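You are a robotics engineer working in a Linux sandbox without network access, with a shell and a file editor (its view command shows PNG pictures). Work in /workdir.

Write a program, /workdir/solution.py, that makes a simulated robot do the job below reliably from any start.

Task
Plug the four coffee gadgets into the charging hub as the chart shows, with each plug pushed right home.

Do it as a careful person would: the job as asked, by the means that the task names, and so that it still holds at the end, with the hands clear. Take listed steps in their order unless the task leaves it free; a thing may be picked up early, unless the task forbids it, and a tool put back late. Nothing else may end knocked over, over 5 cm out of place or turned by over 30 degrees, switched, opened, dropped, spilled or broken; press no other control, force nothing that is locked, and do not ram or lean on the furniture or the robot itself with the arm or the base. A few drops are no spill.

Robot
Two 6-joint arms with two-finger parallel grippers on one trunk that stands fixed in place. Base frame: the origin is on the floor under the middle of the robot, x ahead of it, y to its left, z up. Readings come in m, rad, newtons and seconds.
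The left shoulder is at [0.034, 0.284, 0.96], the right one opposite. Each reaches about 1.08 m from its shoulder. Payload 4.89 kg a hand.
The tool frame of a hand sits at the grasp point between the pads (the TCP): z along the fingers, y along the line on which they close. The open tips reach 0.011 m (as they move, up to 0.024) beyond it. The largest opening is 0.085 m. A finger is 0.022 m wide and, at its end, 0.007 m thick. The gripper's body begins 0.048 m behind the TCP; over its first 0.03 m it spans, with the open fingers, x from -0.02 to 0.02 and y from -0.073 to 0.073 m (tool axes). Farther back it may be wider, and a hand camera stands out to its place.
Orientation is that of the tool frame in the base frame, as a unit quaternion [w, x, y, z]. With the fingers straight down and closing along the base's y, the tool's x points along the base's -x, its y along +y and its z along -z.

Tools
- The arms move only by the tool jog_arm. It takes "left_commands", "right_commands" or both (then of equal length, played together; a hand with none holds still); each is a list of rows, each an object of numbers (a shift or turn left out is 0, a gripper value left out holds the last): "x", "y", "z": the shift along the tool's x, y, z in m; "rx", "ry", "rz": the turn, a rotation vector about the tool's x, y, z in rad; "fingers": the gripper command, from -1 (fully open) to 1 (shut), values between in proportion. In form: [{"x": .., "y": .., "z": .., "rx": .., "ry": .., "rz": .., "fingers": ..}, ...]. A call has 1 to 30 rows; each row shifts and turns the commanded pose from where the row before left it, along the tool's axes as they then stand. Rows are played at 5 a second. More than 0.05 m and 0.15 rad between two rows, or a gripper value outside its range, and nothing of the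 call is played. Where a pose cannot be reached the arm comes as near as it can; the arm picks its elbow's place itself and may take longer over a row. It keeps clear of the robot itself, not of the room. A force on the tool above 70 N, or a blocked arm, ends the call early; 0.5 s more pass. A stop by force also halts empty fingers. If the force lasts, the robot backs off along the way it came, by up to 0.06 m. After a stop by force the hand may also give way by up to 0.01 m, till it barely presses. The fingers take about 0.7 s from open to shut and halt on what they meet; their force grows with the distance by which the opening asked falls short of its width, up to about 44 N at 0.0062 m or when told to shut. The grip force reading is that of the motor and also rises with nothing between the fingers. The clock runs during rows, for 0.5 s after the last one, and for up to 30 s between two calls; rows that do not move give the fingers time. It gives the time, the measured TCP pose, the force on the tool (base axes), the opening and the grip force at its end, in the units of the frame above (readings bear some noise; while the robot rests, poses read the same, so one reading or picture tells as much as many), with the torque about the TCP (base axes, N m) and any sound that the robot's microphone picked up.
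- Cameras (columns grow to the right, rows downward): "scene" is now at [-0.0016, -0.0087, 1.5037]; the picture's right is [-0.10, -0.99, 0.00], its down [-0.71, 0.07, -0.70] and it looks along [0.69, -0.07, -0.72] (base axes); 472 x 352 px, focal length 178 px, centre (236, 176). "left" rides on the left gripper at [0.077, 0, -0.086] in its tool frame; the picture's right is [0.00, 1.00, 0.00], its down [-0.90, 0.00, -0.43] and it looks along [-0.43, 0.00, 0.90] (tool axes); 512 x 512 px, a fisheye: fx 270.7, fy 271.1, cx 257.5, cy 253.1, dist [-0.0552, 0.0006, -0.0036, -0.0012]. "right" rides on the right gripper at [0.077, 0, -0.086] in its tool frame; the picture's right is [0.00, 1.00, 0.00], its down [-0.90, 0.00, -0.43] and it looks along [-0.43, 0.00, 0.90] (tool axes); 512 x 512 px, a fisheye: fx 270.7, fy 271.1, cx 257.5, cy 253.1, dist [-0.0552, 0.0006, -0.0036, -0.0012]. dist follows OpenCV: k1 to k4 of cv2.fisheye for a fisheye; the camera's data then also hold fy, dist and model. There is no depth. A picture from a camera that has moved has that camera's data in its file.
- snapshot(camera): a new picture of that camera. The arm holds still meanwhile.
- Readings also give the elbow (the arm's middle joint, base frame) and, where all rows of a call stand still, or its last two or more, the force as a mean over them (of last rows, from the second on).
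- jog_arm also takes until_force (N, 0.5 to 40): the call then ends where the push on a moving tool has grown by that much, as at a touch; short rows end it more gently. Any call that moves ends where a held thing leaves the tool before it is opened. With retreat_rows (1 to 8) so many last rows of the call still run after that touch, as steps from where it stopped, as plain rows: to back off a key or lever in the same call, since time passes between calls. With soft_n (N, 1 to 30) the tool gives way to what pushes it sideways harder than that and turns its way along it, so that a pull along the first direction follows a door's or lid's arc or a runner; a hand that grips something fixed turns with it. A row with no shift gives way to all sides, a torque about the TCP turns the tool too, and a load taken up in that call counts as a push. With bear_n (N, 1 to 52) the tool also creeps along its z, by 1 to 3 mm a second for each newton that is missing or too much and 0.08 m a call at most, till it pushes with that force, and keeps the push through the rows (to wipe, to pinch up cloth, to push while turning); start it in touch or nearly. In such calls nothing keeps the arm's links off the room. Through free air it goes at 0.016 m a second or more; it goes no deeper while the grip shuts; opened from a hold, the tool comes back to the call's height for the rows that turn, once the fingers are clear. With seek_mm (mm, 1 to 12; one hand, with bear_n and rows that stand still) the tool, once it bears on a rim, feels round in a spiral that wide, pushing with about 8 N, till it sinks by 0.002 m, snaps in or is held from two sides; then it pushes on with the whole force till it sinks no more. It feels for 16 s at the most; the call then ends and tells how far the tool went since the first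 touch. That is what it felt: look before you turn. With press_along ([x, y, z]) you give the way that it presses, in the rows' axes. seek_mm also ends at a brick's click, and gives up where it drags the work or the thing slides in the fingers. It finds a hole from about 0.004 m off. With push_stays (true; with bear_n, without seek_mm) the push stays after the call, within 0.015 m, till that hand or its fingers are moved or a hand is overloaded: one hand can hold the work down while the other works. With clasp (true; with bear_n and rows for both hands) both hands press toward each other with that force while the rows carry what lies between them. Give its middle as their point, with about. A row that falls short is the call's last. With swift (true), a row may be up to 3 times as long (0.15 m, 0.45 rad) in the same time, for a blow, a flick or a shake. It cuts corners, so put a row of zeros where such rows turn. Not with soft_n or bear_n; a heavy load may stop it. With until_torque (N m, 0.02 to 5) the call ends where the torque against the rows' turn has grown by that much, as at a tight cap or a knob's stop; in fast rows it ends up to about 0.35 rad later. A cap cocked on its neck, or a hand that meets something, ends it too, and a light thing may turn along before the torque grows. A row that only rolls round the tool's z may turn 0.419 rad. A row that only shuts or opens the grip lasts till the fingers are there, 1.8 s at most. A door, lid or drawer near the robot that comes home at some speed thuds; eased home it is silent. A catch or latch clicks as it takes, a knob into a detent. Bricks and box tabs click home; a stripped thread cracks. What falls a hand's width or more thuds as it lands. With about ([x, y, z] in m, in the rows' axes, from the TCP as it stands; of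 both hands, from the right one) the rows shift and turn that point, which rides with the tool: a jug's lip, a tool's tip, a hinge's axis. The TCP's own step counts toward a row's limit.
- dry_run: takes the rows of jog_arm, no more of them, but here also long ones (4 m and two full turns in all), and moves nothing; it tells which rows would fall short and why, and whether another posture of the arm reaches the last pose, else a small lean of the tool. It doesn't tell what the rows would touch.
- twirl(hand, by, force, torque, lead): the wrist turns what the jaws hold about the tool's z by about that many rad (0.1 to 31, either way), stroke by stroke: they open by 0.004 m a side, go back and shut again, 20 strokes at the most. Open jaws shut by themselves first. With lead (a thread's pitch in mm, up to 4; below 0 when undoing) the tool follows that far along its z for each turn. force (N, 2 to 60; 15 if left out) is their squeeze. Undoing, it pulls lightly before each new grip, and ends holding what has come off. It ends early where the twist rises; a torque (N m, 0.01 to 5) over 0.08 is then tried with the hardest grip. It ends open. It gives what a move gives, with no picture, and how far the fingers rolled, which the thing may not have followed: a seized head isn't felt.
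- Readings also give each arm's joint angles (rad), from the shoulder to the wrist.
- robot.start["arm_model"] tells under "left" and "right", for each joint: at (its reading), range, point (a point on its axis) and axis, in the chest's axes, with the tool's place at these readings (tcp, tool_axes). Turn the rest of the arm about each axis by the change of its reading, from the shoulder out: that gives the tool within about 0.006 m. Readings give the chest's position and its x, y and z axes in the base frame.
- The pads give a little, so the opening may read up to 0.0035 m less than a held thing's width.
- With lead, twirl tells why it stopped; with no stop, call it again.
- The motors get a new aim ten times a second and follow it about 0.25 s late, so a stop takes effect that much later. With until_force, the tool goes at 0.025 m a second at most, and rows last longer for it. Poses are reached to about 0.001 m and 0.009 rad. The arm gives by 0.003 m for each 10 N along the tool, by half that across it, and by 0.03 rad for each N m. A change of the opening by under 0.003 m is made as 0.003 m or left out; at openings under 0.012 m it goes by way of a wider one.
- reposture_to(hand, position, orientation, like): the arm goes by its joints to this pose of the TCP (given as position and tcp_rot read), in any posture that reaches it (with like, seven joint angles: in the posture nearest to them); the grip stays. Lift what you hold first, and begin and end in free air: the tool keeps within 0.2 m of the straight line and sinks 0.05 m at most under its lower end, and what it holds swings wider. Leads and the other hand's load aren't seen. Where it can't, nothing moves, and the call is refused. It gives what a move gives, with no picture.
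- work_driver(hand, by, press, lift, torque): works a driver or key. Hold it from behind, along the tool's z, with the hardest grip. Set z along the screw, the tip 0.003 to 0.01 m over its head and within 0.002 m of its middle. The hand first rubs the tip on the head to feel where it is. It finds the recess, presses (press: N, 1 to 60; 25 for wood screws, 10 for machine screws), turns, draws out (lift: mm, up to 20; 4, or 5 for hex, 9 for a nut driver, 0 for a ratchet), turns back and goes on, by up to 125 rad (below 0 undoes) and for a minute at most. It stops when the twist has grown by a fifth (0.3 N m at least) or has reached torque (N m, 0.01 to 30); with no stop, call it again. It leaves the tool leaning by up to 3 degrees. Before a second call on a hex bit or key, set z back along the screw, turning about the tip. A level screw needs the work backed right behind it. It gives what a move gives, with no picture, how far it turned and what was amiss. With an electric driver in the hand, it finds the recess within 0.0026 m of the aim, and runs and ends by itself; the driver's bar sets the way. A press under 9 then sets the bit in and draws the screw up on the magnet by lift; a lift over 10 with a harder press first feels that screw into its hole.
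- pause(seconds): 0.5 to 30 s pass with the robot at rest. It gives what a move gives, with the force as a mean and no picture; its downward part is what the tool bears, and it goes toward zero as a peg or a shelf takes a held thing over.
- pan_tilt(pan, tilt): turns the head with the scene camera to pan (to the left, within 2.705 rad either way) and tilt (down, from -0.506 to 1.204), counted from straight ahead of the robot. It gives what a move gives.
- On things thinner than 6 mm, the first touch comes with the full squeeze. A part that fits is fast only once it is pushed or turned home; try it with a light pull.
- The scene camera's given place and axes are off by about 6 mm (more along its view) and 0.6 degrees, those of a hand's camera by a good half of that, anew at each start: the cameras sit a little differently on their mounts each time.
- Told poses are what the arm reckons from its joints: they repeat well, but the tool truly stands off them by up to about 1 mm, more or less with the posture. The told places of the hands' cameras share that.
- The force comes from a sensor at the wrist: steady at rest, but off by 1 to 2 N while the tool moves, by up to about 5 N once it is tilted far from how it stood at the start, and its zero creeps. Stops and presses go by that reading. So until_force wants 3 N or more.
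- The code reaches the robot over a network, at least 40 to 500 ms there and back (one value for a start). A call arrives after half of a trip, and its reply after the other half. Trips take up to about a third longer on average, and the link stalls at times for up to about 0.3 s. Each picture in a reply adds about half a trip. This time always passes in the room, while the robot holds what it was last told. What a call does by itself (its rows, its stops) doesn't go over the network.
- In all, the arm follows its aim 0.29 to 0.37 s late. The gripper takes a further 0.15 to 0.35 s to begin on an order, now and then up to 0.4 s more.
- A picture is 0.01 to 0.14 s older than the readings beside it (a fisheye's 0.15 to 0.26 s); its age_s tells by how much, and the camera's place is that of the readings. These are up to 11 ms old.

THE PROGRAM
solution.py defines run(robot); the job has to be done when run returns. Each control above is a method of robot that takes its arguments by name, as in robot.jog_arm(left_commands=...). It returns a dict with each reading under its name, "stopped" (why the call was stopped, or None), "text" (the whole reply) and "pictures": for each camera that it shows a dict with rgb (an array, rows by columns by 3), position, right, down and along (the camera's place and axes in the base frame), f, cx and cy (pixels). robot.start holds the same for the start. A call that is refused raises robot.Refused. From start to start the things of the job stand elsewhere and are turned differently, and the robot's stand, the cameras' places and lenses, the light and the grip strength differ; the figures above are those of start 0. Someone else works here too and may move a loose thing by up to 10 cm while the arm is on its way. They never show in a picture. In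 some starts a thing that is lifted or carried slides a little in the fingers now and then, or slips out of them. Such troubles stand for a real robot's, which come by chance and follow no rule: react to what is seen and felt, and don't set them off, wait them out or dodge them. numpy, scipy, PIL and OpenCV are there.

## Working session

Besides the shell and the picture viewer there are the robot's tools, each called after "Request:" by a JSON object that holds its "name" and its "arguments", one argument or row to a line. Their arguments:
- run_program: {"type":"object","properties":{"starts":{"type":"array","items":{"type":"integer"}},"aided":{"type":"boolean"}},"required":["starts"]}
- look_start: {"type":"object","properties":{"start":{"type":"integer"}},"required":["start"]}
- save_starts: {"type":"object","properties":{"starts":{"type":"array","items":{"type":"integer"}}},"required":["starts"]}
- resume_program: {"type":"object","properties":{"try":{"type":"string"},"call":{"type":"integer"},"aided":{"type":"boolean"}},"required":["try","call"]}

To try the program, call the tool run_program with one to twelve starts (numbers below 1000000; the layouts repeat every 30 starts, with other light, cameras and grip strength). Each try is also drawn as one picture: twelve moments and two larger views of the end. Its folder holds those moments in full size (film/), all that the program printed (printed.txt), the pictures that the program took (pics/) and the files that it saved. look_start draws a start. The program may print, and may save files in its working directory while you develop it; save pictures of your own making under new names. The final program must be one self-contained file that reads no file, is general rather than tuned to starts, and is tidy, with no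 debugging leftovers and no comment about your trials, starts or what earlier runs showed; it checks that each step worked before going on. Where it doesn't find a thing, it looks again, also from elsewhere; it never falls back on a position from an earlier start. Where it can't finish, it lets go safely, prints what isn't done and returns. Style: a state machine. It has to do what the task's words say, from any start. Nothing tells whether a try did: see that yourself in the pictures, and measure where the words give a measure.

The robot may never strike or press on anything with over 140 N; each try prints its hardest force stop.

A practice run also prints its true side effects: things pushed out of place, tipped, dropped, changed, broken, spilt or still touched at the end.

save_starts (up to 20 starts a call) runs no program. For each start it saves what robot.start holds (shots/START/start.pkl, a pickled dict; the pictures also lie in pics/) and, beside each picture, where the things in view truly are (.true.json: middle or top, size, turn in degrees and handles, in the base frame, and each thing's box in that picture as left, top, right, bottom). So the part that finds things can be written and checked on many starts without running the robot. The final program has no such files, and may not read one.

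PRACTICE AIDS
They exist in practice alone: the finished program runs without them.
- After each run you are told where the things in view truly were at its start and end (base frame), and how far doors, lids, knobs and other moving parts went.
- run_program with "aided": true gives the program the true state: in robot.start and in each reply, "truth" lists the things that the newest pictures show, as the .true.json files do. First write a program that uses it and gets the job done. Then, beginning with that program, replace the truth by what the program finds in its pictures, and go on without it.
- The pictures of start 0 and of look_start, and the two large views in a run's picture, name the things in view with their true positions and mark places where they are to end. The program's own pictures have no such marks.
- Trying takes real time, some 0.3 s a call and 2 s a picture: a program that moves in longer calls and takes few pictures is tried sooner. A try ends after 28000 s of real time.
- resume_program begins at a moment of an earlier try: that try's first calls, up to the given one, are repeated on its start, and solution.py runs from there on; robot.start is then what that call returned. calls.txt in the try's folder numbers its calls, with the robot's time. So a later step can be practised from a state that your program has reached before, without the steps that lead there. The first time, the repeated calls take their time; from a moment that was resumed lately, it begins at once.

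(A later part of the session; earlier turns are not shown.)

View /workdir/tmp/m.png

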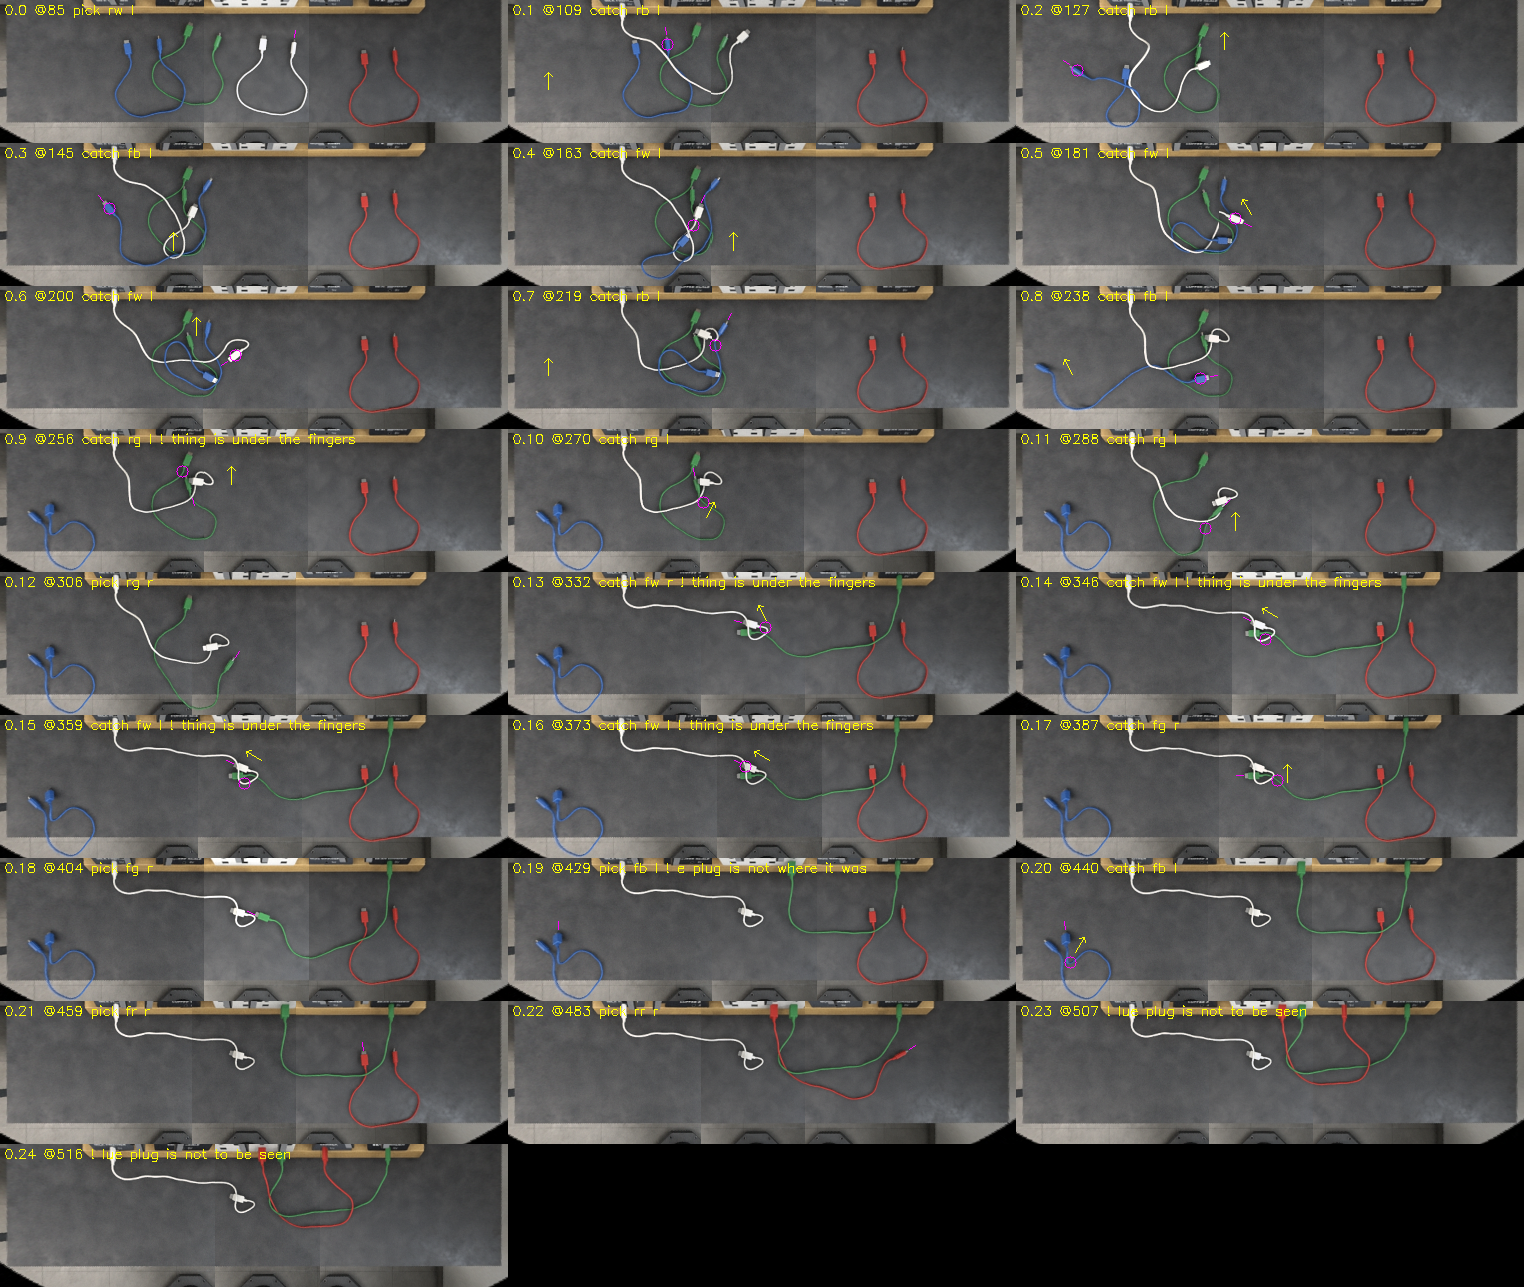

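```bash
cd /workdir && wc -l src/*.py dev/*.py && cat src/a_geometry.py src/b_arm.py
```

```text
  170 src/a_geometry.py
   94 src/b_arm.py
  101 src/c_view.py
   64 src/d_hub.py
   69 src/e_gadgets.py
   53 src/f_chart.py
  163 src/g_plugs.py
   37 src/h_grasp.py
  586 src/x_job.py
   13 src/y_run.py
   42 dev/base.py
   23 dev/base2.py
   40 dev/collect.py
   40 dev/exp1.py
   14 dev/exp2.py
   40 dev/hook.py
   16 dev/ins.py
   16 dev/layouts.py
   29 dev/ld.py
   21 dev/lineups.py
   16 dev/mont.py
   11 dev/plan.py
   31 dev/story.py
   12 dev/surveys.py
   31 dev/vis.py
 1732 total
"""Plug the four coffee gadgets into the charging hub as the chart shows.

The hands find the hub and calibrate their cameras on it, read the chart, and
slide each gadget against the tray's back rail. Then they take one plug after
another from the table and push it home. See Job for the state machine.
"""
import itertools
import math
from dataclasses import dataclass, field

import cv2
import numpy as np
from scipy.optimize import least_squares, linear_sum_assignment
from scipy.spatial.transform import Rotation

HANDS = ("left", "right")
SIDE = {"left": 1.0, "right": -1.0}
COLOUR_WEIGHTS = {"white": (0.0, 0.0, 1.0), "red": (0.75, -1.3, 0.55),
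                  "green": (-0.58, 1.0, -0.42), "blue": (-0.2, -0.8, 1.0)}
HUES = ("red", "green", "blue")
UP = np.array([0.0, 0.0, 1.0])

# The robot (m, rad).
ARM_BASE = np.array([0.06, 0.42, 0.96])     # of the left arm; the right one is opposite
ARM_OFFSET = 0.134                          # of the wrist, sideways from the arm's plane
ARM_LENGTH = 0.817                          # upper arm and forearm
WRIST_LINK = 0.1
WRIST_TO_TCP = 0.242
ROLL_LIMIT = 2.95
FULL_OPENING = 0.085
FINGER_REACH = 0.024                        # of nearly shut tips beyond the TCP
FINGER_HALF_WIDTH = 0.011
FINGER_THICKNESS = 0.007
FINGER_GAP = 0.005                          # on each side of a thing before it is gripped
CAMERA_MOUNT = np.array([0.077, 0.0, -0.086])
FINGERS_DOWN = np.diag([-1.0, 1.0, -1.0])
LEAN = 0.35                                 # of the fingers from upright while they hold a plug

# The things (m).
PORT_PITCH = 0.044
PORT_HEIGHT = 0.045                         # over the table
SOCKET_HEIGHT = 0.043
TRAY_HEIGHT = 0.03
TRAY_LIP = 0.015                            # how far the tray stands out before the hub
HUB_HALF_WIDTH = 0.095
TABLE_DEPTH = 0.28                          # before the hub
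TABLE_HALF_WIDTH = 0.64
CHART_PLACE = np.array([0.285, 0.0, 0.085])  # roughly, from the hub's ports
CHART_LEAN = 0.5
BODY_HALF = 0.014                           # half the length of a plug's body
NOSE = 0.009                                # the metal part that goes into a socket
BOOT = 0.009
CABLE_LENGTH = 0.42
CABLE_WIDTH = 0.0045
TRACE_STEP = 0.004
AXIS_HEIGHT = 0.0057                        # of a plug that lies on the table
PLUG_WIDTH = {"flat": 0.017, "round": 0.0113}
PLUG_HEIGHT = {"flat": 0.0087, "round": 0.0113}

# Where the hub is to be in the tool's frame, and the tool's yaw, lean and roll.
CALIBRATION_VIEWS = (((0.0, 0.0, 0.14), -0.5, 0.3, 0.0), ((0.0, 0.0, 0.13), 0.0, 0.5, 0.4),
                     ((0.0, 0.0, 0.14), 0.5, 0.4, 0.0), ((0.0, 0.0, 0.13), 0.0, 0.5, -0.4),
                     ((0.03, 0.0, 0.13), 0.0, 0.9, 0.0), ((0.01, 0.0, 0.065), 0.0, 0.8, 0.0),
                     ((-0.015, 0.0, 0.11), 0.0, 0.2, 0.0))
# How far a plug may be off its first guess, along and about its own axes.
ON_TABLE_SPREAD = np.array([0.002, 0.002, 0.0015, 0.08, 0.05, 0.08])
IN_HAND_SPREAD = np.array([0.0006, 0.0007, 0.0015, 0.02, 0.04, 0.01])
# Where to try for a socket, to the left of and above the place at which it is seen.
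SEARCH_STEPS = 0.0013 * np.array([(0, 0), (0, 1), (0, -1), (1, 0), (-1, 0), (0, 2), (0, -2),
                                  (1, 1), (-1, -1), (-1, 1), (1, -1)])
MAP_SPACING = 0.27                          # between the three views of the table
CARRY_HEIGHT = 0.07
MOST_TRIES = 7                              # of handling one plug
MOST_TROUBLES = 25


# ---------------------------------------------------------------- geometry

def unit(vector):
    return vector / np.linalg.norm(vector)


def wrap(angle):
    return (angle + math.pi) % (2 * math.pi) - math.pi


def ahead(yaw):
    return np.array([math.cos(yaw), math.sin(yaw), 0.0])


def leftward(yaw):
    return ahead(yaw + math.pi / 2)


def gaps(points, start, end):
    """How far each point is from a stretch, seen from above."""
    points, along = points[:, :2] - start[:2], (end - start)[:2]
    part = np.clip(points @ along / (along @ along + 1e-12), 0, 1)
    return np.linalg.norm(points - part[:, None] * along, axis=1)


def attitude(yaw=0.0, pitch=0.0, roll=0.0):
    """Axes turned left by yaw, nose up by pitch and then about the nose by roll."""
    return Rotation.from_euler("ZYX", [yaw, -pitch, roll]).as_matrix()


def angles_of(axes):
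    yaw, dip, roll = Rotation.from_matrix(axes).as_euler("ZYX")
    return np.array([yaw, -dip, roll])


@dataclass
class Pose:
    """A place and three axes (the columns)."""
    place: np.ndarray
    axes: np.ndarray

    def __matmul__(self, other):
        return Pose(self.apply(other.place), self.axes @ other.axes)

    def apply(self, points):
        return np.asarray(points) @ self.axes.T + self.place

    def inverse(self):
        return Pose(-self.axes.T @ self.place, self.axes.T)

    def shifted(self, shift):
        return Pose(self.place + shift, self.axes)

    def distance(self, other):
        """How far apart two poses are, with a turn counted at a hand's breadth from its axis."""
        change = self.inverse() @ other
        return np.linalg.norm(np.r_[change.place, 0.1 * change.turn])

    @property
    def heading(self):
        return math.atan2(self.axes[1, 0], self.axes[0, 0])

    @property
    def turn(self):
        return Rotation.from_matrix(self.axes).as_rotvec()


def tool_pose(place, yaw=0.0, lean=0.0, roll=0.0):
    """The tool with its camera behind the fingers, which point down and lean ahead."""
    return Pose(np.array(place, float), attitude(yaw, lean, roll) @ FINGERS_DOWN)


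def aimed_at(target, spot, yaw=0.0, lean=0.0, roll=0.0):
    """The tool pose that has the target at the given spot of the tool's frame."""
    pose = tool_pose(target, yaw, lean, roll)
    return pose.shifted(-pose.axes @ np.array(spot, float))


def arm_azimuth(hand, pose):
    """The direction of the arm's plane, and the wrist's place from the arm's base."""
    wrist = pose.place - WRIST_TO_TCP * pose.axes[:, 2] - ARM_BASE * [1, SIDE[hand], 1]
    aside = math.asin(min(1.0, ARM_OFFSET / math.hypot(wrist[0], wrist[1])))
    return math.atan2(wrist[1], wrist[0]) + SIDE[hand] * aside, wrist


def spare_reach(hand, pose):
    """How much farther the arm could stretch at this pose; below zero it is out of reach."""
    azimuth, wrist = arm_azimuth(hand, pose)
    link = unit(np.cross(pose.axes[:, 2], leftward(azimuth)))
    if math.acos(np.clip(-pose.axes[:, 0] @ link, -1, 1)) > ROLL_LIMIT:
        return -1.0
    joint = wrist - WRIST_LINK * link
    return ARM_LENGTH - math.hypot(joint @ ahead(azimuth), joint[2])


# ---------------------------------------------------------------- the arms

class Trouble(Exception):
    """A step did not work out; the state machine decides how to go on."""


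class Arms:
    """Moves the hands by poses in the base frame and keeps the newest readings."""

    def __init__(self, robot):
        self.robot = robot
        self.reading = robot.start
        self.aim = {hand: self.pose(hand) for hand in HANDS}
        self.correction = {hand: np.zeros(6) for hand in HANDS}
        self.heard = ""

    def pose(self, hand):
        w, x, y, z = self.reading[hand + "_tcp_rot"]
        return Pose(np.array(self.reading[hand + "_position"], float),
                    Rotation.from_quat([x, y, z, w]).as_matrix())

    def opening(self, hand):
        return self.reading[hand + "_width"]

    def look(self, hand):
        return View(self.robot.snapshot(camera=hand)["pictures"][hand], self.correction[hand])

    def jog(self, hand, rows, **options):
        """Plays the rows; tells why the call was stopped, or None."""
        self.reading = self.robot.jog_arm(**{hand + "_commands": rows}, **options)
        self.heard += str(self.reading.get("heard") or "")
        return self.reading["stopped"]

    def grip(self, hand, opening):
        self.jog(hand, [{"fingers": self.finger_command(opening)}])

    @staticmethod
    def finger_command(opening):
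        return float(np.clip(1 - 2 * opening / FULL_OPENING, -1, 1))

    def path_to(self, hand, goals, step, turn):
        """Poses through the goals, turning the way that the wrist's last joint allows."""
        def coordinates(pose):
            angles = angles_of(pose.axes @ FINGERS_DOWN)
            azimuth = arm_azimuth(hand, pose)[0]
            angles[0] = azimuth + wrap(angles[0] - azimuth)
            return np.r_[pose.place, angles]

        path = []
        corners = [coordinates(pose) for pose in (self.aim[hand], *goals)]
        for start, end in zip(corners, corners[1:]):
            count = math.ceil(max(np.linalg.norm(end[:3] - start[:3]) / step,
                                  np.linalg.norm(end[3:] - start[3:]) / turn, 1))
            path += [tool_pose(between[:3], *between[3:]) for between in np.linspace(start, end, count + 1)[1:]]
        return path

    def rows_along(self, hand, path):
        changes = [last.inverse() @ pose for last, pose in zip([self.aim[hand]] + path, path)]
        return [dict(zip(("x", "y", "z", "rx", "ry", "rz"), np.r_[change.place, change.turn].tolist()))
                for change in changes]

    def move(self, hand, *goals, step=0.04, turn=0.11, opening=None, **limits):
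        """A move that ends at rest. Raises Trouble if the hand does not get there."""
        goal = goals[-1]
        path = self.path_to(hand, goals, step, turn) + [goal] * 2
        while path:
            part, path = path[:30], path[30:]
            rows = self.rows_along(hand, part)
            if opening is not None:
                rows[0]["fingers"], opening = self.finger_command(opening), None
            stopped = self.jog(hand, rows, **limits)
            self.aim[hand] = self.pose(hand) if stopped else part[-1]
            if stopped and "left the tool" not in stopped:
                raise Trouble(f"the {hand} hand's move was {stopped}")
            if stopped:
                reached = int(np.argmin([self.aim[hand].distance(pose) for pose in part]))
                path = self.path_to(hand, part[reached:reached + 1], step, turn) + part[reached:] + path
        error = goal.inverse() @ self.pose(hand)
        if np.linalg.norm(error.place) > 0.008 or np.linalg.norm(error.turn) > 0.06:
            self.aim[hand] = self.pose(hand)
            raise Trouble(f"the {hand} hand fell short of its goal")
        self.aim[hand] = goal @ Pose(error.place / 2, Rotation.from_rotvec(error.turn / 2).as_matrix())

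    def feel(self, hand, shift, force, step=0.001):
        """Shifts the hand slowly till the push has grown by force; tells whether it did."""
        start = self.aim[hand]
        length = np.linalg.norm(shift)
        path = self.path_to(hand, [start.shifted(shift)], max(step, length / 29.5), 0.1)
        stopped = self.jog(hand, self.rows_along(hand, path), until_force=force)
        if stopped:
            length = (self.pose(hand).place - start.place) @ unit(shift)
        self.aim[hand] = start.shifted(length * unit(shift))
        return bool(stopped)
```

```bash
cd /workdir && cat src/x_job.py
```

```text
# ---------------------------------------------------------------- what is known

@dataclass
class Gadget:
    hand: str                   # the one on its side of the hub
    socket: Pose
    label: np.ndarray


@dataclass(eq=False)
class Plug:
    colour: str
    kind: str
    port: int
    gadget: Gadget
    home: bool = False
    tries: int = 0
    lies: Pose = None                               # on the table, as last seen
    cable: list = field(default_factory=list)       # as far as it can be followed from here
    under: dict = field(default_factory=dict)       # see TableMap.crossings
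    bad_grasps: list = field(default_factory=list)  # the places at which it could not be taken

    def __str__(self):
        return f"the {self.kind} {self.colour} plug"


@dataclass
class Shift:
    """How a plug is to be moved on the table."""
    plug: Plug
    hand: str
    hold: Pose                  # on its body or cable
    width: float
    lean: float
    held: Pose                  # the plug in the tool's frame
    spot: Pose


class Scene:
    """The hub, the gadgets and the leads as they were last seen, and what can be done with them."""

    def __init__(self):
        self.hubs = {}          # as each arm reckons it
        self.gadgets = []
        self.plugs = []
        self.litter = {}        # by colour, the places on the table that show it

    @property
    def hub(self):
        return next(iter(self.hubs.values()))

    def table(self, hand):
        return self.hubs[hand].place[2] - PORT_HEIGHT

    def socket_of(self, plug, hand=None):
        if plug.kind == "round":
            return plug.gadget.socket
        return port_pose(self.hubs[hand] if hand else self.hub, plug.port)

    def lead(self, colour):
        return [plug for plug in self.plugs if plug.colour == colour]

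    def other_end(self, plug):
        return next(end for end in self.lead(plug.colour) if end is not plug)

    def has_little_slack(self, colour):
        plug = self.lead(colour)[0]
        return abs(plug.gadget.socket.place[1] - port_pose(self.hub, plug.port).place[1]) > 0.22

    def lying_on(self, colour):
        """The colours of the leads that pass over this one and still have a loose end."""
        return {other for plug in self.lead(colour) for other in plug.under
                if any(end.lies is not None for end in self.lead(other))}

    def update(self, maps):
        """Takes each part of the table from the map that saw it most nearly from above."""
        def nearest(y):
            return np.argmin([np.abs(y - each.view.pose.place[1]) for each in maps], axis=0)

        def is_near(table_map, place):
            return any(maps[nearest(place[1] + margin)] is table_map for margin in (-0.01, 0.01))

        for colour in COLOUR_WEIGHTS:
            points = [table_map.points(colour) for table_map in maps]
            self.litter[colour] = np.vstack([each[nearest(each[:, 1]) == k] for k, each in enumerate(points)])
            found = [(table_map, kinds) for table_map in maps for kinds in table_map.find_plugs(colour)
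                     if is_near(table_map, kinds["round"][1].place)]
            options = []
            for plug in self.lead(colour):
                socket = self.socket_of(plug)
                sure = 0.82 if plug.home else 0.68
                stays = plug.home and shows_plug(maps[nearest(socket.place[1])].view, colour, socket)
                options.append([(0.0, None, None)] + [
                    (kinds[plug.kind][0] - 0.5, kinds[plug.kind][1], table_map) for table_map, kinds in found
                    if kinds[plug.kind][0] > sure and not stays and self.is_loose(colour, kinds[plug.kind][1])])
            pairs = [(a, b) for a, b in itertools.product(*options)
                     if a[1] is None or b[1] is None or np.linalg.norm(a[1].place - b[1].place) > 0.012]
            for plug, (_, pose, table_map) in zip(self.lead(colour), max(pairs, key=lambda p: p[0][0] + p[1][0])):
                plug.lies, plug.home = pose, plug.home and pose is None
                plug.cable = [] if pose is None else table_map.trace(colour, pose)
                plug.under = {} if pose is None else table_map.crossings(colour, plug.cable)

    def is_loose(self, colour, pose):
        """Whether a thing that looks like a plug is away from the plugs of that colour that are home."""
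        return all(np.linalg.norm((pose.place - self.socket_of(plug).place)[:2]) > 0.035
                   for plug in self.lead(colour) if plug.home)

    def litter_for(self, plug, steps):
        """The places that show any lead, but for this plug and so many steps of its cable."""
        own = self.litter[plug.colour]
        own = own[gaps(own, *plug.lies.apply([[-BODY_HALF, 0, 0], [BODY_HALF, 0, 0]])) > PLUG_WIDTH[plug.kind] / 2 + 0.004]
        for pose in plug.cable[:steps]:
            own = own[gaps(own, pose.place, pose.place) > CABLE_WIDTH + 0.002]
        others = np.vstack([points for colour, points in self.litter.items() if colour != plug.colour])
        nose = plug.lies.apply([[BODY_HALF, 0, 0], [BODY_HALF + NOSE, 0, 0]])
        return np.vstack([own, others[gaps(others, *nose) > 0.007]])

    def is_open(self, hand, pose):
        """Whether the tool can stand at a pose by the table, and above it."""
        forward, aside, _ = self.hub.inverse().apply(pose.place)
        return (forward > 0.01 - TABLE_DEPTH and abs(aside) < TABLE_HALF_WIDTH
                and min(spare_reach(hand, pose), spare_reach(hand, pose.shifted(0.1 * UP))) > 0.01
                and room_before_tray(pose, self.hub, [gadget.socket for gadget in self.gadgets]) > 0.003)

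    def hand_for(self, plug, lies, margin=0.0):
        """The hand that can best take a plug from this pose to its socket, or None."""
        def spare(hand):
            socket = self.socket_of(plug, hand)
            at_socket = tool_pose(socket.apply([-0.025, 0.0, 0.02]), socket.heading, LEAN)
            return min(spare_reach(hand, at_socket), spare_reach(hand, grasp_pose(lies, self.table(hand))) - margin)

        hands = [hand for hand in (HANDS if plug.kind == "flat" else [plug.gadget.hand])
                 if spare(hand) > 0.01 and self.is_open(hand, grasp_pose(lies, self.table(hand)))]
        return max(hands, key=spare, default=None)

    def hindrance(self, plug, steps, hold, width):
        """What speaks against taking a plug, or its cable so many steps behind it."""
        failures = sum(np.linalg.norm(place - hold.place) < 0.012 for place in plug.bad_grasps)
        return crowding(self.litter_for(plug, steps + 7), hold, width) + 200 * failures

    def free_spots(self, plug, wish, avoid):
        """Poses from which the plug could be put in, with their costs, the cheapest first.

        With avoid (a place and some litter), the way from that place must not cross that litter.
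        """
        litter, other_end = self.litter_for(plug, 25), self.other_end(plug)
        spots = []
        for forward, aside in itertools.product(np.arange(0.06 - TABLE_DEPTH, -0.07, 0.015),
                                                np.arange(0.04 - TABLE_HALF_WIDTH, TABLE_HALF_WIDTH - 0.04, 0.015)):
            place = np.r_[self.hub.apply([forward, aside, 0.0])[:2], plug.lies.place[2]]
            if other_end.home and np.linalg.norm(place - self.socket_of(other_end).place) > CABLE_LENGTH - 0.05:
                continue
            if avoid and gaps(avoid[1], place, avoid[0]).min() < 0.01:
                continue
            for yaw in (0.0, 0.5, -0.5, 1.0, -1.0, 1.5, -1.5):
                clearance = gaps(litter, place - 0.03 * ahead(yaw), place + 0.015 * ahead(yaw)).min(initial=1.0)
                closeness = np.interp(clearance, (0.0, 0.03, 0.045), (0.3, 0.025, 0.0))
                cost = np.linalg.norm((place - wish)[:2]) + closeness + 0.03 * yaw ** 2
                spots.append((cost, Pose(place, attitude(yaw))))
        spots.sort(key=lambda pair: pair[0])
        return list(itertools.islice((pair for pair in spots if self.hand_for(plug, pair[1], 0.025)), 300))

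    def plan_shift(self, plug, wish, avoid=None):
        """The easiest way to bring a plug to a free spot near a wished place, or None."""
        holds = [(0, plug.lies, PLUG_WIDTH[plug.kind], 0.0)]
        holds += [(steps, pose, CABLE_WIDTH, BODY_HALF + BOOT + TRACE_STEP * steps)
                  for steps, pose in enumerate(plug.cable[:45]) if steps >= 3]
        holds = [(0.002 * self.hindrance(plug, *hold[:3]) + 1.5 * hold[3], *hold[1:]) for hold in holds]
        spots = self.free_spots(plug, wish, avoid)
        best = (math.inf, None)
        for hold_cost, pose, width, behind in sorted(holds, key=lambda hold: hold[0]):
            for hand, lean in itertools.product(HANDS, (0.0, LEAN, -LEAN)):
                for flip in (0.0, math.pi):
                    hold = Pose(pose.place, attitude(pose.heading + flip))
                    grasp = grasp_pose(hold, self.table(hand), lean)
                    grasp_cost = hold_cost + 0.1 * abs(lean) + 0.02 * abs(hold.heading) - 0.02 * spare_reach(hand, grasp)
                    if not spots or grasp_cost + spots[0][0] > best[0] or not self.is_open(hand, grasp):
                        continue
                    held = grasp.inverse() @ pose.shifted(behind * pose.axes[:, 0])
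                    cost, spot = next((pair for pair in spots if self.is_open(hand, pair[1] @ held.inverse())),
                                      (math.inf, None))
                    if grasp_cost + cost < best[0]:
                        best = (grasp_cost + cost, Shift(plug, hand, hold, width, lean, held, spot))
        return best[1]

    def outwardness(self, plug):
        """How far a plug lies from the hub's middle toward its gadget's side."""
        return SIDE[plug.gadget.hand] * (plug.lies.place[1] - self.hub.place[1])

    def turn_of(self, plug):
        """Sorts the plugs. Leads with little slack cannot go round another lead, so they go first.

        Their round plugs go in before their flat ones, lest one lead fence in the other's plugs.
        """
        if not self.has_little_slack(plug.colour):
            return 2, plug.port, self.outwardness(plug)
        covered = any(self.has_little_slack(other) for other in self.lying_on(plug.colour))
        return int(plug.kind == "flat"), covered, self.outwardness(plug)

    def plan_unhooking(self, first, second):
        """For two leads that are hooked into each other: lays one end back behind its first dip."""
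        def first_dip(plug):
            return plug.under.get(second if plug.colour == first else first, [math.inf])[0]

        for plug in sorted(self.lead(first) + self.lead(second), key=first_dip):
            dip, other = first_dip(plug), second if plug.colour == first else first
            if dip == math.inf:
                break
            stretch = np.array([pose.place for pose in plug.cable[:dip]] + [plug.lies.place])
            over = [end.cable[k].place for end in self.lead(other) for k in end.under.get(plug.colour, [])]
            if any(gaps(stretch, place, place).min() < 0.008 for place in over):
                crossing = plug.cable[dip]
                across = min((pose for end in self.lead(other) for pose in end.cable),
                             key=lambda pose: np.linalg.norm(pose.place - crossing.place)).axes[:, 1]
                inward = across * np.sign(across @ crossing.axes[:, 0])
                wish = crossing.place + (BODY_HALF + BOOT + TRACE_STEP * dip) * inward
                return self.plan_shift(plug, wish, (crossing.place + 0.02 * inward, self.litter[other]))
        return None

    def plan_uncovering(self, lower, upper):
        """Takes one lead off another, if carrying the lower one would hook them into each other."""
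        loose = [plug for plug in self.lead(lower) if plug.lies is not None]
        end = min((end for end in self.lead(upper) if end.lies is not None), key=self.outwardness)
        in_way = any(gaps(self.litter[upper], plug.lies.place, self.socket_of(plug).place).min() < 0.01
                     for plug in loose)
        if self.has_little_slack(upper):
            needed = self.other_end(end).home and self.outwardness(end) < 0.4 and any(
                plug.kind == "round" for plug in loose)
        else:
            needed = in_way or any((np.diff(plug.under[upper]) > 2).sum() % 2 == 0
                                   for plug in loose if upper in plug.under)
        wish = self.hub.apply([0.1 - TABLE_DEPTH, SIDE[end.gadget.hand] * (TABLE_HALF_WIDTH - 0.09), 0.0])
        return self.plan_shift(end, wish) if needed else None

    def clearings(self):
        """The shifts that the leads' lying on each other calls for, the most pressing first."""
        pairs = [(lower, upper) for lower in COLOUR_WEIGHTS for upper in sorted(self.lying_on(lower))]
        for lower, upper in pairs:
            if lower < upper and (upper, lower) in pairs:
                yield self.plan_unhooking(lower, upper)
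        for lower, upper in pairs:
            if self.has_little_slack(lower) and (upper, lower) not in pairs:
                yield self.plan_uncovering(lower, upper)


# ---------------------------------------------------------------- the job

class Job:
    """The state machine: each state is a method that returns the next one."""

    def __init__(self, robot):
        self.arms = Arms(robot)
        self.scene = Scene()
        self.hand = "right"         # the one at work; the other is parked
        self.parked = set()
        self.unsure = set(HANDS)    # the sides on which the gadgets have to be looked for
        self.troubles = 0
        self.plug = None            # the one being handled
        self.held = None            # its pose in the tool's frame
        self.shift = None           # how it is being moved on the table, if it is
        self.socket = None          # the one that it is lined up with

    # ---- helpers

    @property
    def hub(self):
        return self.scene.hubs[self.hand]

    @property
    def table(self):
        return self.scene.table(self.hand)

    @property
    def aim(self):
        return self.arms.aim[self.hand]

    def move(self, *goals, **options):
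        self.parked.discard(self.hand)
        self.arms.move(self.hand, *goals, **options)

    def look(self):
        return self.arms.look(self.hand)

    def park(self, hand):
        if hand not in self.parked:
            self.arms.move(hand, tool_pose([0.55, 0.42 * SIDE[hand], 1.02], 0.0, 0.3))
            self.parked.add(hand)

    def use(self, hand):
        self.park(HANDS[1 - HANDS.index(hand)])
        self.hand = hand

    def shuffle(self):
        """A small change of viewpoint, which is another after each trouble."""
        return (0.0, 0.03, -0.03, 0.015, -0.015)[self.troubles % 5]

    def sweep(self):
        """The gadgets on the working hand's side."""
        side, views = SIDE[self.hand], []
        for distance in (0.13, 0.22, 0.31, 0.40):
            target = self.hub.apply([0.0, side * distance + self.shuffle(), 0.0])
            self.move(aimed_at(target, (0.02, 0.0, 0.11), self.hub.heading, 0.8), opening=0.05)
            views.append(self.look())
        return [Gadget(self.hand, socket, label_of(views, socket))
                for socket in find_sockets(views, self.hub, (0.12 * side, 0.47 * side))]

    def push_to_rail(self, socket):
        """Slides a gadget back with two finger tips, lifting its front feet over the tray's edge."""
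        forward = self.hub.axes[:, 0]
        tips = np.array([-FINGER_HALF_WIDTH, 0.0, 0.021])

        def short_of_rail():
            return (self.hub.place - self.arms.pose(self.hand).apply(tips)) @ forward

        def is_caught(force):
            self.arms.feel(self.hand, forward * (short_of_rail() + 0.012), force, 0.002)
            return short_of_rail() > 0.006

        place = np.r_[socket.place[:2], self.hub.place[2] + 0.002] - 0.015 * forward
        start = aimed_at(place, tips, self.hub.heading, 0.5)
        over = start.shifted(0.05 * UP - 0.02 * forward)
        self.move(over, start)
        if is_caught(20) and is_caught(40):
            self.arms.feel(self.hand, 0.005 * forward + 0.016 * UP, 25)
            self.move(self.aim.shifted(-0.02 * forward), start)
            is_caught(20)
        self.move(self.aim.shifted(-0.02 * forward), over)

    def view_from_above(self, x, y, height):
        """A view of the table from as near above the place as is safe and in reach."""
        pose = tool_pose([min(x + CAMERA_MOUNT[0], self.hub.place[0] - 0.09), y, self.table + height])
        while spare_reach(self.hand, pose) < 0.02:
            pose = pose.shifted([-0.01, 0.005 * SIDE[self.hand], 0.0])
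        self.move(pose)
        return self.look()

    def sight(self, view, half_size, within):
        """Finds the plug anew in a view, near where it was seen last."""
        plug = self.plug
        table_map = TableMap(view, self.hub, plug.lies.place, (half_size, half_size))
        found = [kinds[plug.kind] for kinds in table_map.find_plugs(plug.colour)]
        found = [pair for pair in found if pair[0] > 0.65 and plug.lies.distance(pair[1]) < within]
        if not found:
            raise Trouble(f"{plug} is not where it was")
        plug.lies = max(found, key=lambda pair: pair[0])[1]

    def hover(self, grasp, width):
        """Opens the fingers for this width over a grasp, and looks."""
        self.move(grasp.shifted(0.105 * UP), grasp.shifted(0.065 * UP), opening=width + 2 * FINGER_GAP)
        return self.look()

    def take(self, grasp, width):
        """Lowers the fingers till they are just clear of the table, and shuts them on this width."""
        self.move(grasp.shifted(0.016 * UP), step=0.02)
        if self.arms.feel(self.hand, -0.0185 * UP, 4):
            if self.arms.pose(self.hand).place[2] > grasp.place[2] + 0.006:
                raise Trouble("something is under the fingers")
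            self.move(self.aim.shifted(0.0012 * UP))
        self.arms.grip(self.hand, 0.0)
        self.check_hold(width)

    def check_hold(self, width):
        if not -0.0036 < self.arms.opening(self.hand) - width < 0.0025:
            raise Trouble(f"the fingers do not hold {self.plug}")

    def tool_before(self, socket, gap, lift=0.0):
        """The tool pose that has the held plug's tip this far before a socket."""
        plug = socket.shifted(-(BODY_HALF + NOSE + gap) * socket.axes[:, 0] + lift * UP)
        return plug @ self.held.inverse()

    def depth_in(self, socket):
        tip = (self.arms.pose(self.hand) @ self.held).apply([BODY_HALF + NOSE, 0.0, 0.0])
        return (tip - socket.place) @ socket.axes[:, 0]

    def tow(self, *goals):
        """Carries the plug; a lead whose other end is home must not be pulled taut."""
        limits = {"until_force": 8} if self.scene.other_end(self.plug).home else {}
        self.move(*goals, step=0.02, turn=0.08, **limits)

    # ---- states

    def orient(self):
        """Goes on with the first thing that is not known yet."""
        for hand in HANDS:
            if hand not in self.scene.hubs or hand in self.unsure:
                self.use(hand)
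                return self.find_gadgets if hand in self.scene.hubs else self.find_hub
        return self.survey if self.scene.plugs else self.read_chart

    def find_hub(self):
        self.move(tool_pose([0.62, 0.04 * SIDE[self.hand] + 4 * self.shuffle(), 0.98], 0.0, 0.5))
        hub, sightings = find_hub(self.look()), []
        if hub is None:
            raise Trouble("the hub is not to be seen")
        for spot, yaw, lean, roll in CALIBRATION_VIEWS:
            while spare_reach(self.hand, aimed_at(hub.place, spot, yaw, lean, roll)) < 0.015 and abs(yaw) < 1.0:
                yaw -= 0.05 * SIDE[self.hand]
            self.move(aimed_at(hub.place, spot, yaw, lean, roll))
            view = self.look()
            sightings.append((view, find_ports(view, hub)))
        if sum(len(pixels) for _, pixels in sightings) < 14:
            raise Trouble("too few of the hub's ports are to be seen")
        correction, hub, error = calibrate(sightings, hub)
        if error > 0.5:
            raise Trouble("the pictures of the hub do not agree")
        self.arms.correction[self.hand], self.scene.hubs[self.hand] = correction, hub
        return self.orient

    def find_gadgets(self):
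        """Sets the gadgets on one side against the rail, which holds them when a plug is pushed in."""
        for gadget in sorted(self.sweep(), key=lambda gadget: -abs(gadget.socket.place[1] - self.hub.place[1])):
            self.push_to_rail(gadget.socket)
        found, known = self.sweep(), self.scene.gadgets
        if self.scene.plugs:
            for gadget in found:
                same = max(known, key=lambda other: correlation(other.label, gadget.label))
                same.hand, same.socket = gadget.hand, gadget.socket
        else:
            self.scene.gadgets = [gadget for gadget in known if gadget.hand != self.hand] + found
        self.unsure.discard(self.hand)
        return self.orient

    def read_chart(self):
        gadgets = self.scene.gadgets
        if len(gadgets) != 4:
            self.unsure.update(HANDS)
            raise Trouble(f"{len(gadgets)} gadgets were found instead of four")
        approach = tool_pose(self.hub.apply([-0.115, self.shuffle(), 0.25]), self.hub.heading, 0.9)
        self.move(approach, tool_pose(self.hub.apply([0.015, self.shuffle(), 0.25]), self.hub.heading, 1.25))
        rows = read_chart(self.look(), self.hub, [gadget.label for gadget in gadgets])
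        self.move(approach)
        if rows is None:
            raise Trouble("the chart cannot be read")
        self.scene.plugs = [Plug(colour, kind, port, gadgets[index])
                            for port, (colour, index) in enumerate(rows) for kind in PLUG_WIDTH]
        return self.orient

    def survey(self):
        first, maps = SIDE[self.hand], []
        for aside in (first, 0.0, -first):
            if aside == -first:
                self.use(HANDS[1 - HANDS.index(self.hand)])
            y = self.hub.place[1] + MAP_SPACING * aside + self.shuffle()
            view = self.view_from_above(self.hub.place[0], y, 0.225)
            maps.append(TableMap(view, self.hub, view.pose.place, (0.18, 0.4)))
        self.scene.update(maps)
        return self.choose

    def choose(self):
        scene = self.scene
        loose = [plug for plug in scene.plugs if not plug.home and plug.tries < MOST_TRIES]
        if not loose:
            return None
        seen = [plug for plug in loose if plug.lies is not None]
        if not seen:
            loose[0].tries += 1
            raise Trouble(f"{loose[0]} is not to be seen")
        plug = min(seen, key=scene.turn_of)
        hand = scene.hand_for(plug, plug.lies)
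        self.shift = next((shift for shift in scene.clearings() if shift and shift.plug.tries < 3), None)
        if self.shift is None and (hand is None or scene.hindrance(plug, 0, plug.lies, PLUG_WIDTH[plug.kind]) > 30):
            self.shift = scene.plan_shift(plug, plug.lies.apply([-0.04, 0.0, 0.0]))
        if self.shift is None and hand is None:
            plug.tries = MOST_TRIES
            raise Trouble(f"{plug} is out of reach")
        self.plug = self.shift.plug if self.shift else plug
        self.plug.tries += 1
        self.use(self.shift.hand if self.shift else hand)
        return self.catch if self.shift else self.pick

    def catch(self):
        """Takes a plug, or its cable, so as to move it on the table."""
        shift = self.shift
        self.plug.bad_grasps.append(shift.hold.place)
        view = self.hover(grasp_pose(shift.hold, self.table, shift.lean), shift.width)
        hold = TableMap(view, self.hub, shift.hold.place, (0.06, 0.06)).centred(self.plug.colour, shift.hold)
        if hold is None:
            raise Trouble(f"{self.plug} is not where it was")
        self.take(grasp_pose(hold, self.table, shift.lean), shift.width)
        self.plug.bad_grasps.clear()
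        self.held = shift.held
        return self.lay_down

    def lay_down(self):
        """A plug that hangs by its cable is drawn backward onto the spot, so that it lies straight."""
        spot = self.shift.spot
        goal = spot @ self.held.inverse()
        run_up = (0.045 if self.shift.width == CABLE_WIDTH else -0.02) * spot.axes[:, 0]
        lifted = Pose(np.r_[self.aim.place[:2], goal.place[2] + CARRY_HEIGHT], self.aim.axes)
        self.tow(lifted, goal.shifted(run_up + CARRY_HEIGHT * UP), goal.shifted(0.014 * UP))
        self.arms.feel(self.hand, -0.014 * UP, 4)
        return self.let_go

    def pick(self):
        """Takes a plug by its body, so as to put it in."""
        plug, width = self.plug, PLUG_WIDTH[self.plug.kind]
        plug.bad_grasps.append(plug.lies.place)
        above = self.view_from_above(*plug.lies.place[:2], 0.16)
        self.sight(above, 0.1, 0.04)
        near = self.hover(grasp_pose(plug.lies, self.table), width)
        self.sight(near, 0.07, 0.025)
        plug.lies, _ = fit_plug([above, near], plug.kind, plug.colour, plug.lies, ON_TABLE_SPREAD)
        self.take(grasp_pose(plug.lies, self.table), width)
        plug.bad_grasps.clear()
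        tool = self.arms.pose(self.hand)
        axes = attitude(angles_of(tool.axes @ FINGERS_DOWN)[0], angles_of(plug.lies.axes)[1])
        self.held = Pose(tool.inverse().apply(plug.lies.place) * [1, 0, 1], tool.axes.T @ axes)
        return self.carry

    def carry(self):
        self.socket = self.scene.socket_of(self.plug, self.hand)
        lifted = self.aim.shifted(CARRY_HEIGHT * UP)
        before = self.tool_before(self.socket, 0.07, 0.035)
        clear = lifted.shifted([min(before.place[0] - lifted.place[0], 0.0), 0.0, 0.0])
        self.tow(lifted, clear, before, self.tool_before(self.socket, 0.09, 0.015))
        return self.line_up

    def line_up(self):
        """Sees how the plug sits in the fingers and, from close by, where the socket is."""
        plug = self.plug
        self.check_hold(PLUG_WIDTH[plug.kind])
        view, tool = self.look(), self.arms.pose(self.hand)
        self.held = tool.inverse() @ fit_plug([view], plug.kind, plug.colour, tool @ self.held, IN_HAND_SPREAD)[0]
        self.move(self.tool_before(self.socket, 0.022), step=0.02)
        place = (find_port if plug.kind == "flat" else find_socket)(self.look(), self.socket, 0.006)
        if place is None:
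            self.unsure.update([self.hand] if plug.kind == "round" else [])
            raise Trouble(f"the socket for {plug} is not where it was")
        self.socket = Pose(place, self.socket.axes)
        return self.push_home

    def push_home(self):
        """Tries the socket's mouth with light pushes till the nose enters, then pushes till it snaps."""
        socket, forward = self.socket, self.socket.axes[:, 0]
        self.arms.heard = ""
        for left, up in SEARCH_STEPS:
            if left or up:
                self.move(self.aim.shifted(-(self.depth_in(socket) + 0.003) * forward))
            self.move(self.tool_before(socket.shifted(socket.axes @ [0.0, left, up]), 0.003), step=0.01)
            self.check_hold(PLUG_WIDTH[self.plug.kind])
            self.arms.feel(self.hand, 0.012 * forward, 10)
            if self.depth_in(socket) > 0.003:
                break
        else:
            raise Trouble(f"{self.plug} does not enter its socket")
        for force in (22, 32):
            if "snap" not in self.arms.heard:
                self.arms.feel(self.hand, 0.029 * forward, force)
        if "snap" not in self.arms.heard:
            self.unsure.update([self.hand] if self.plug.kind == "round" else [])
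            raise Trouble(f"{self.plug} does not snap in")
        self.plug.home = True
        return self.let_go

    def let_go(self):
        self.held = self.socket = self.shift = None
        self.arms.grip(self.hand, min(self.arms.opening(self.hand), 0.03) + 0.012)
        away = self.aim.shifted(0.03 * UP - 0.03 * self.aim.axes[:, 2])
        self.move(away, away.shifted([-0.05, 0.0, 0.05]), step=0.02)
        return self.orient

    def recover(self):
        """After a trouble: lays down what is still held, and takes the hand out of the way."""
        if self.held is not None and self.socket is not None and self.arms.opening(self.hand) > 0.005:
            socket, self.socket = self.socket, None
            self.move(self.aim.shifted(-0.04 * socket.axes[:, 0]), step=0.01)
            for _, spot in self.scene.free_spots(self.plug, self.aim.place, None):
                if self.scene.is_open(self.hand, spot @ self.held.inverse()):
                    self.shift = Shift(self.plug, self.hand, None, PLUG_WIDTH[self.plug.kind], LEAN, self.held, spot)
                    return self.lay_down
        if self.held is not None:
            self.held = None
            self.arms.feel(self.hand, (self.table + 0.03 - self.aim.place[2]) * UP, 4, 0.004)
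        return self.let_go

    def finish(self):
        """Takes the hands clear and tells what is not done."""
        for hand in (self.hand, *HANDS):
            try:
                self.park(hand)
            except Trouble as trouble:
                print(f"Trouble: {trouble}.")
        undone = [str(plug) for plug in self.scene.plugs if not plug.home] if self.scene.plugs else ["any plug"]
        print("Not plugged in: " + ", ".join(undone) + "." if undone else "All eight plugs are home.")
```

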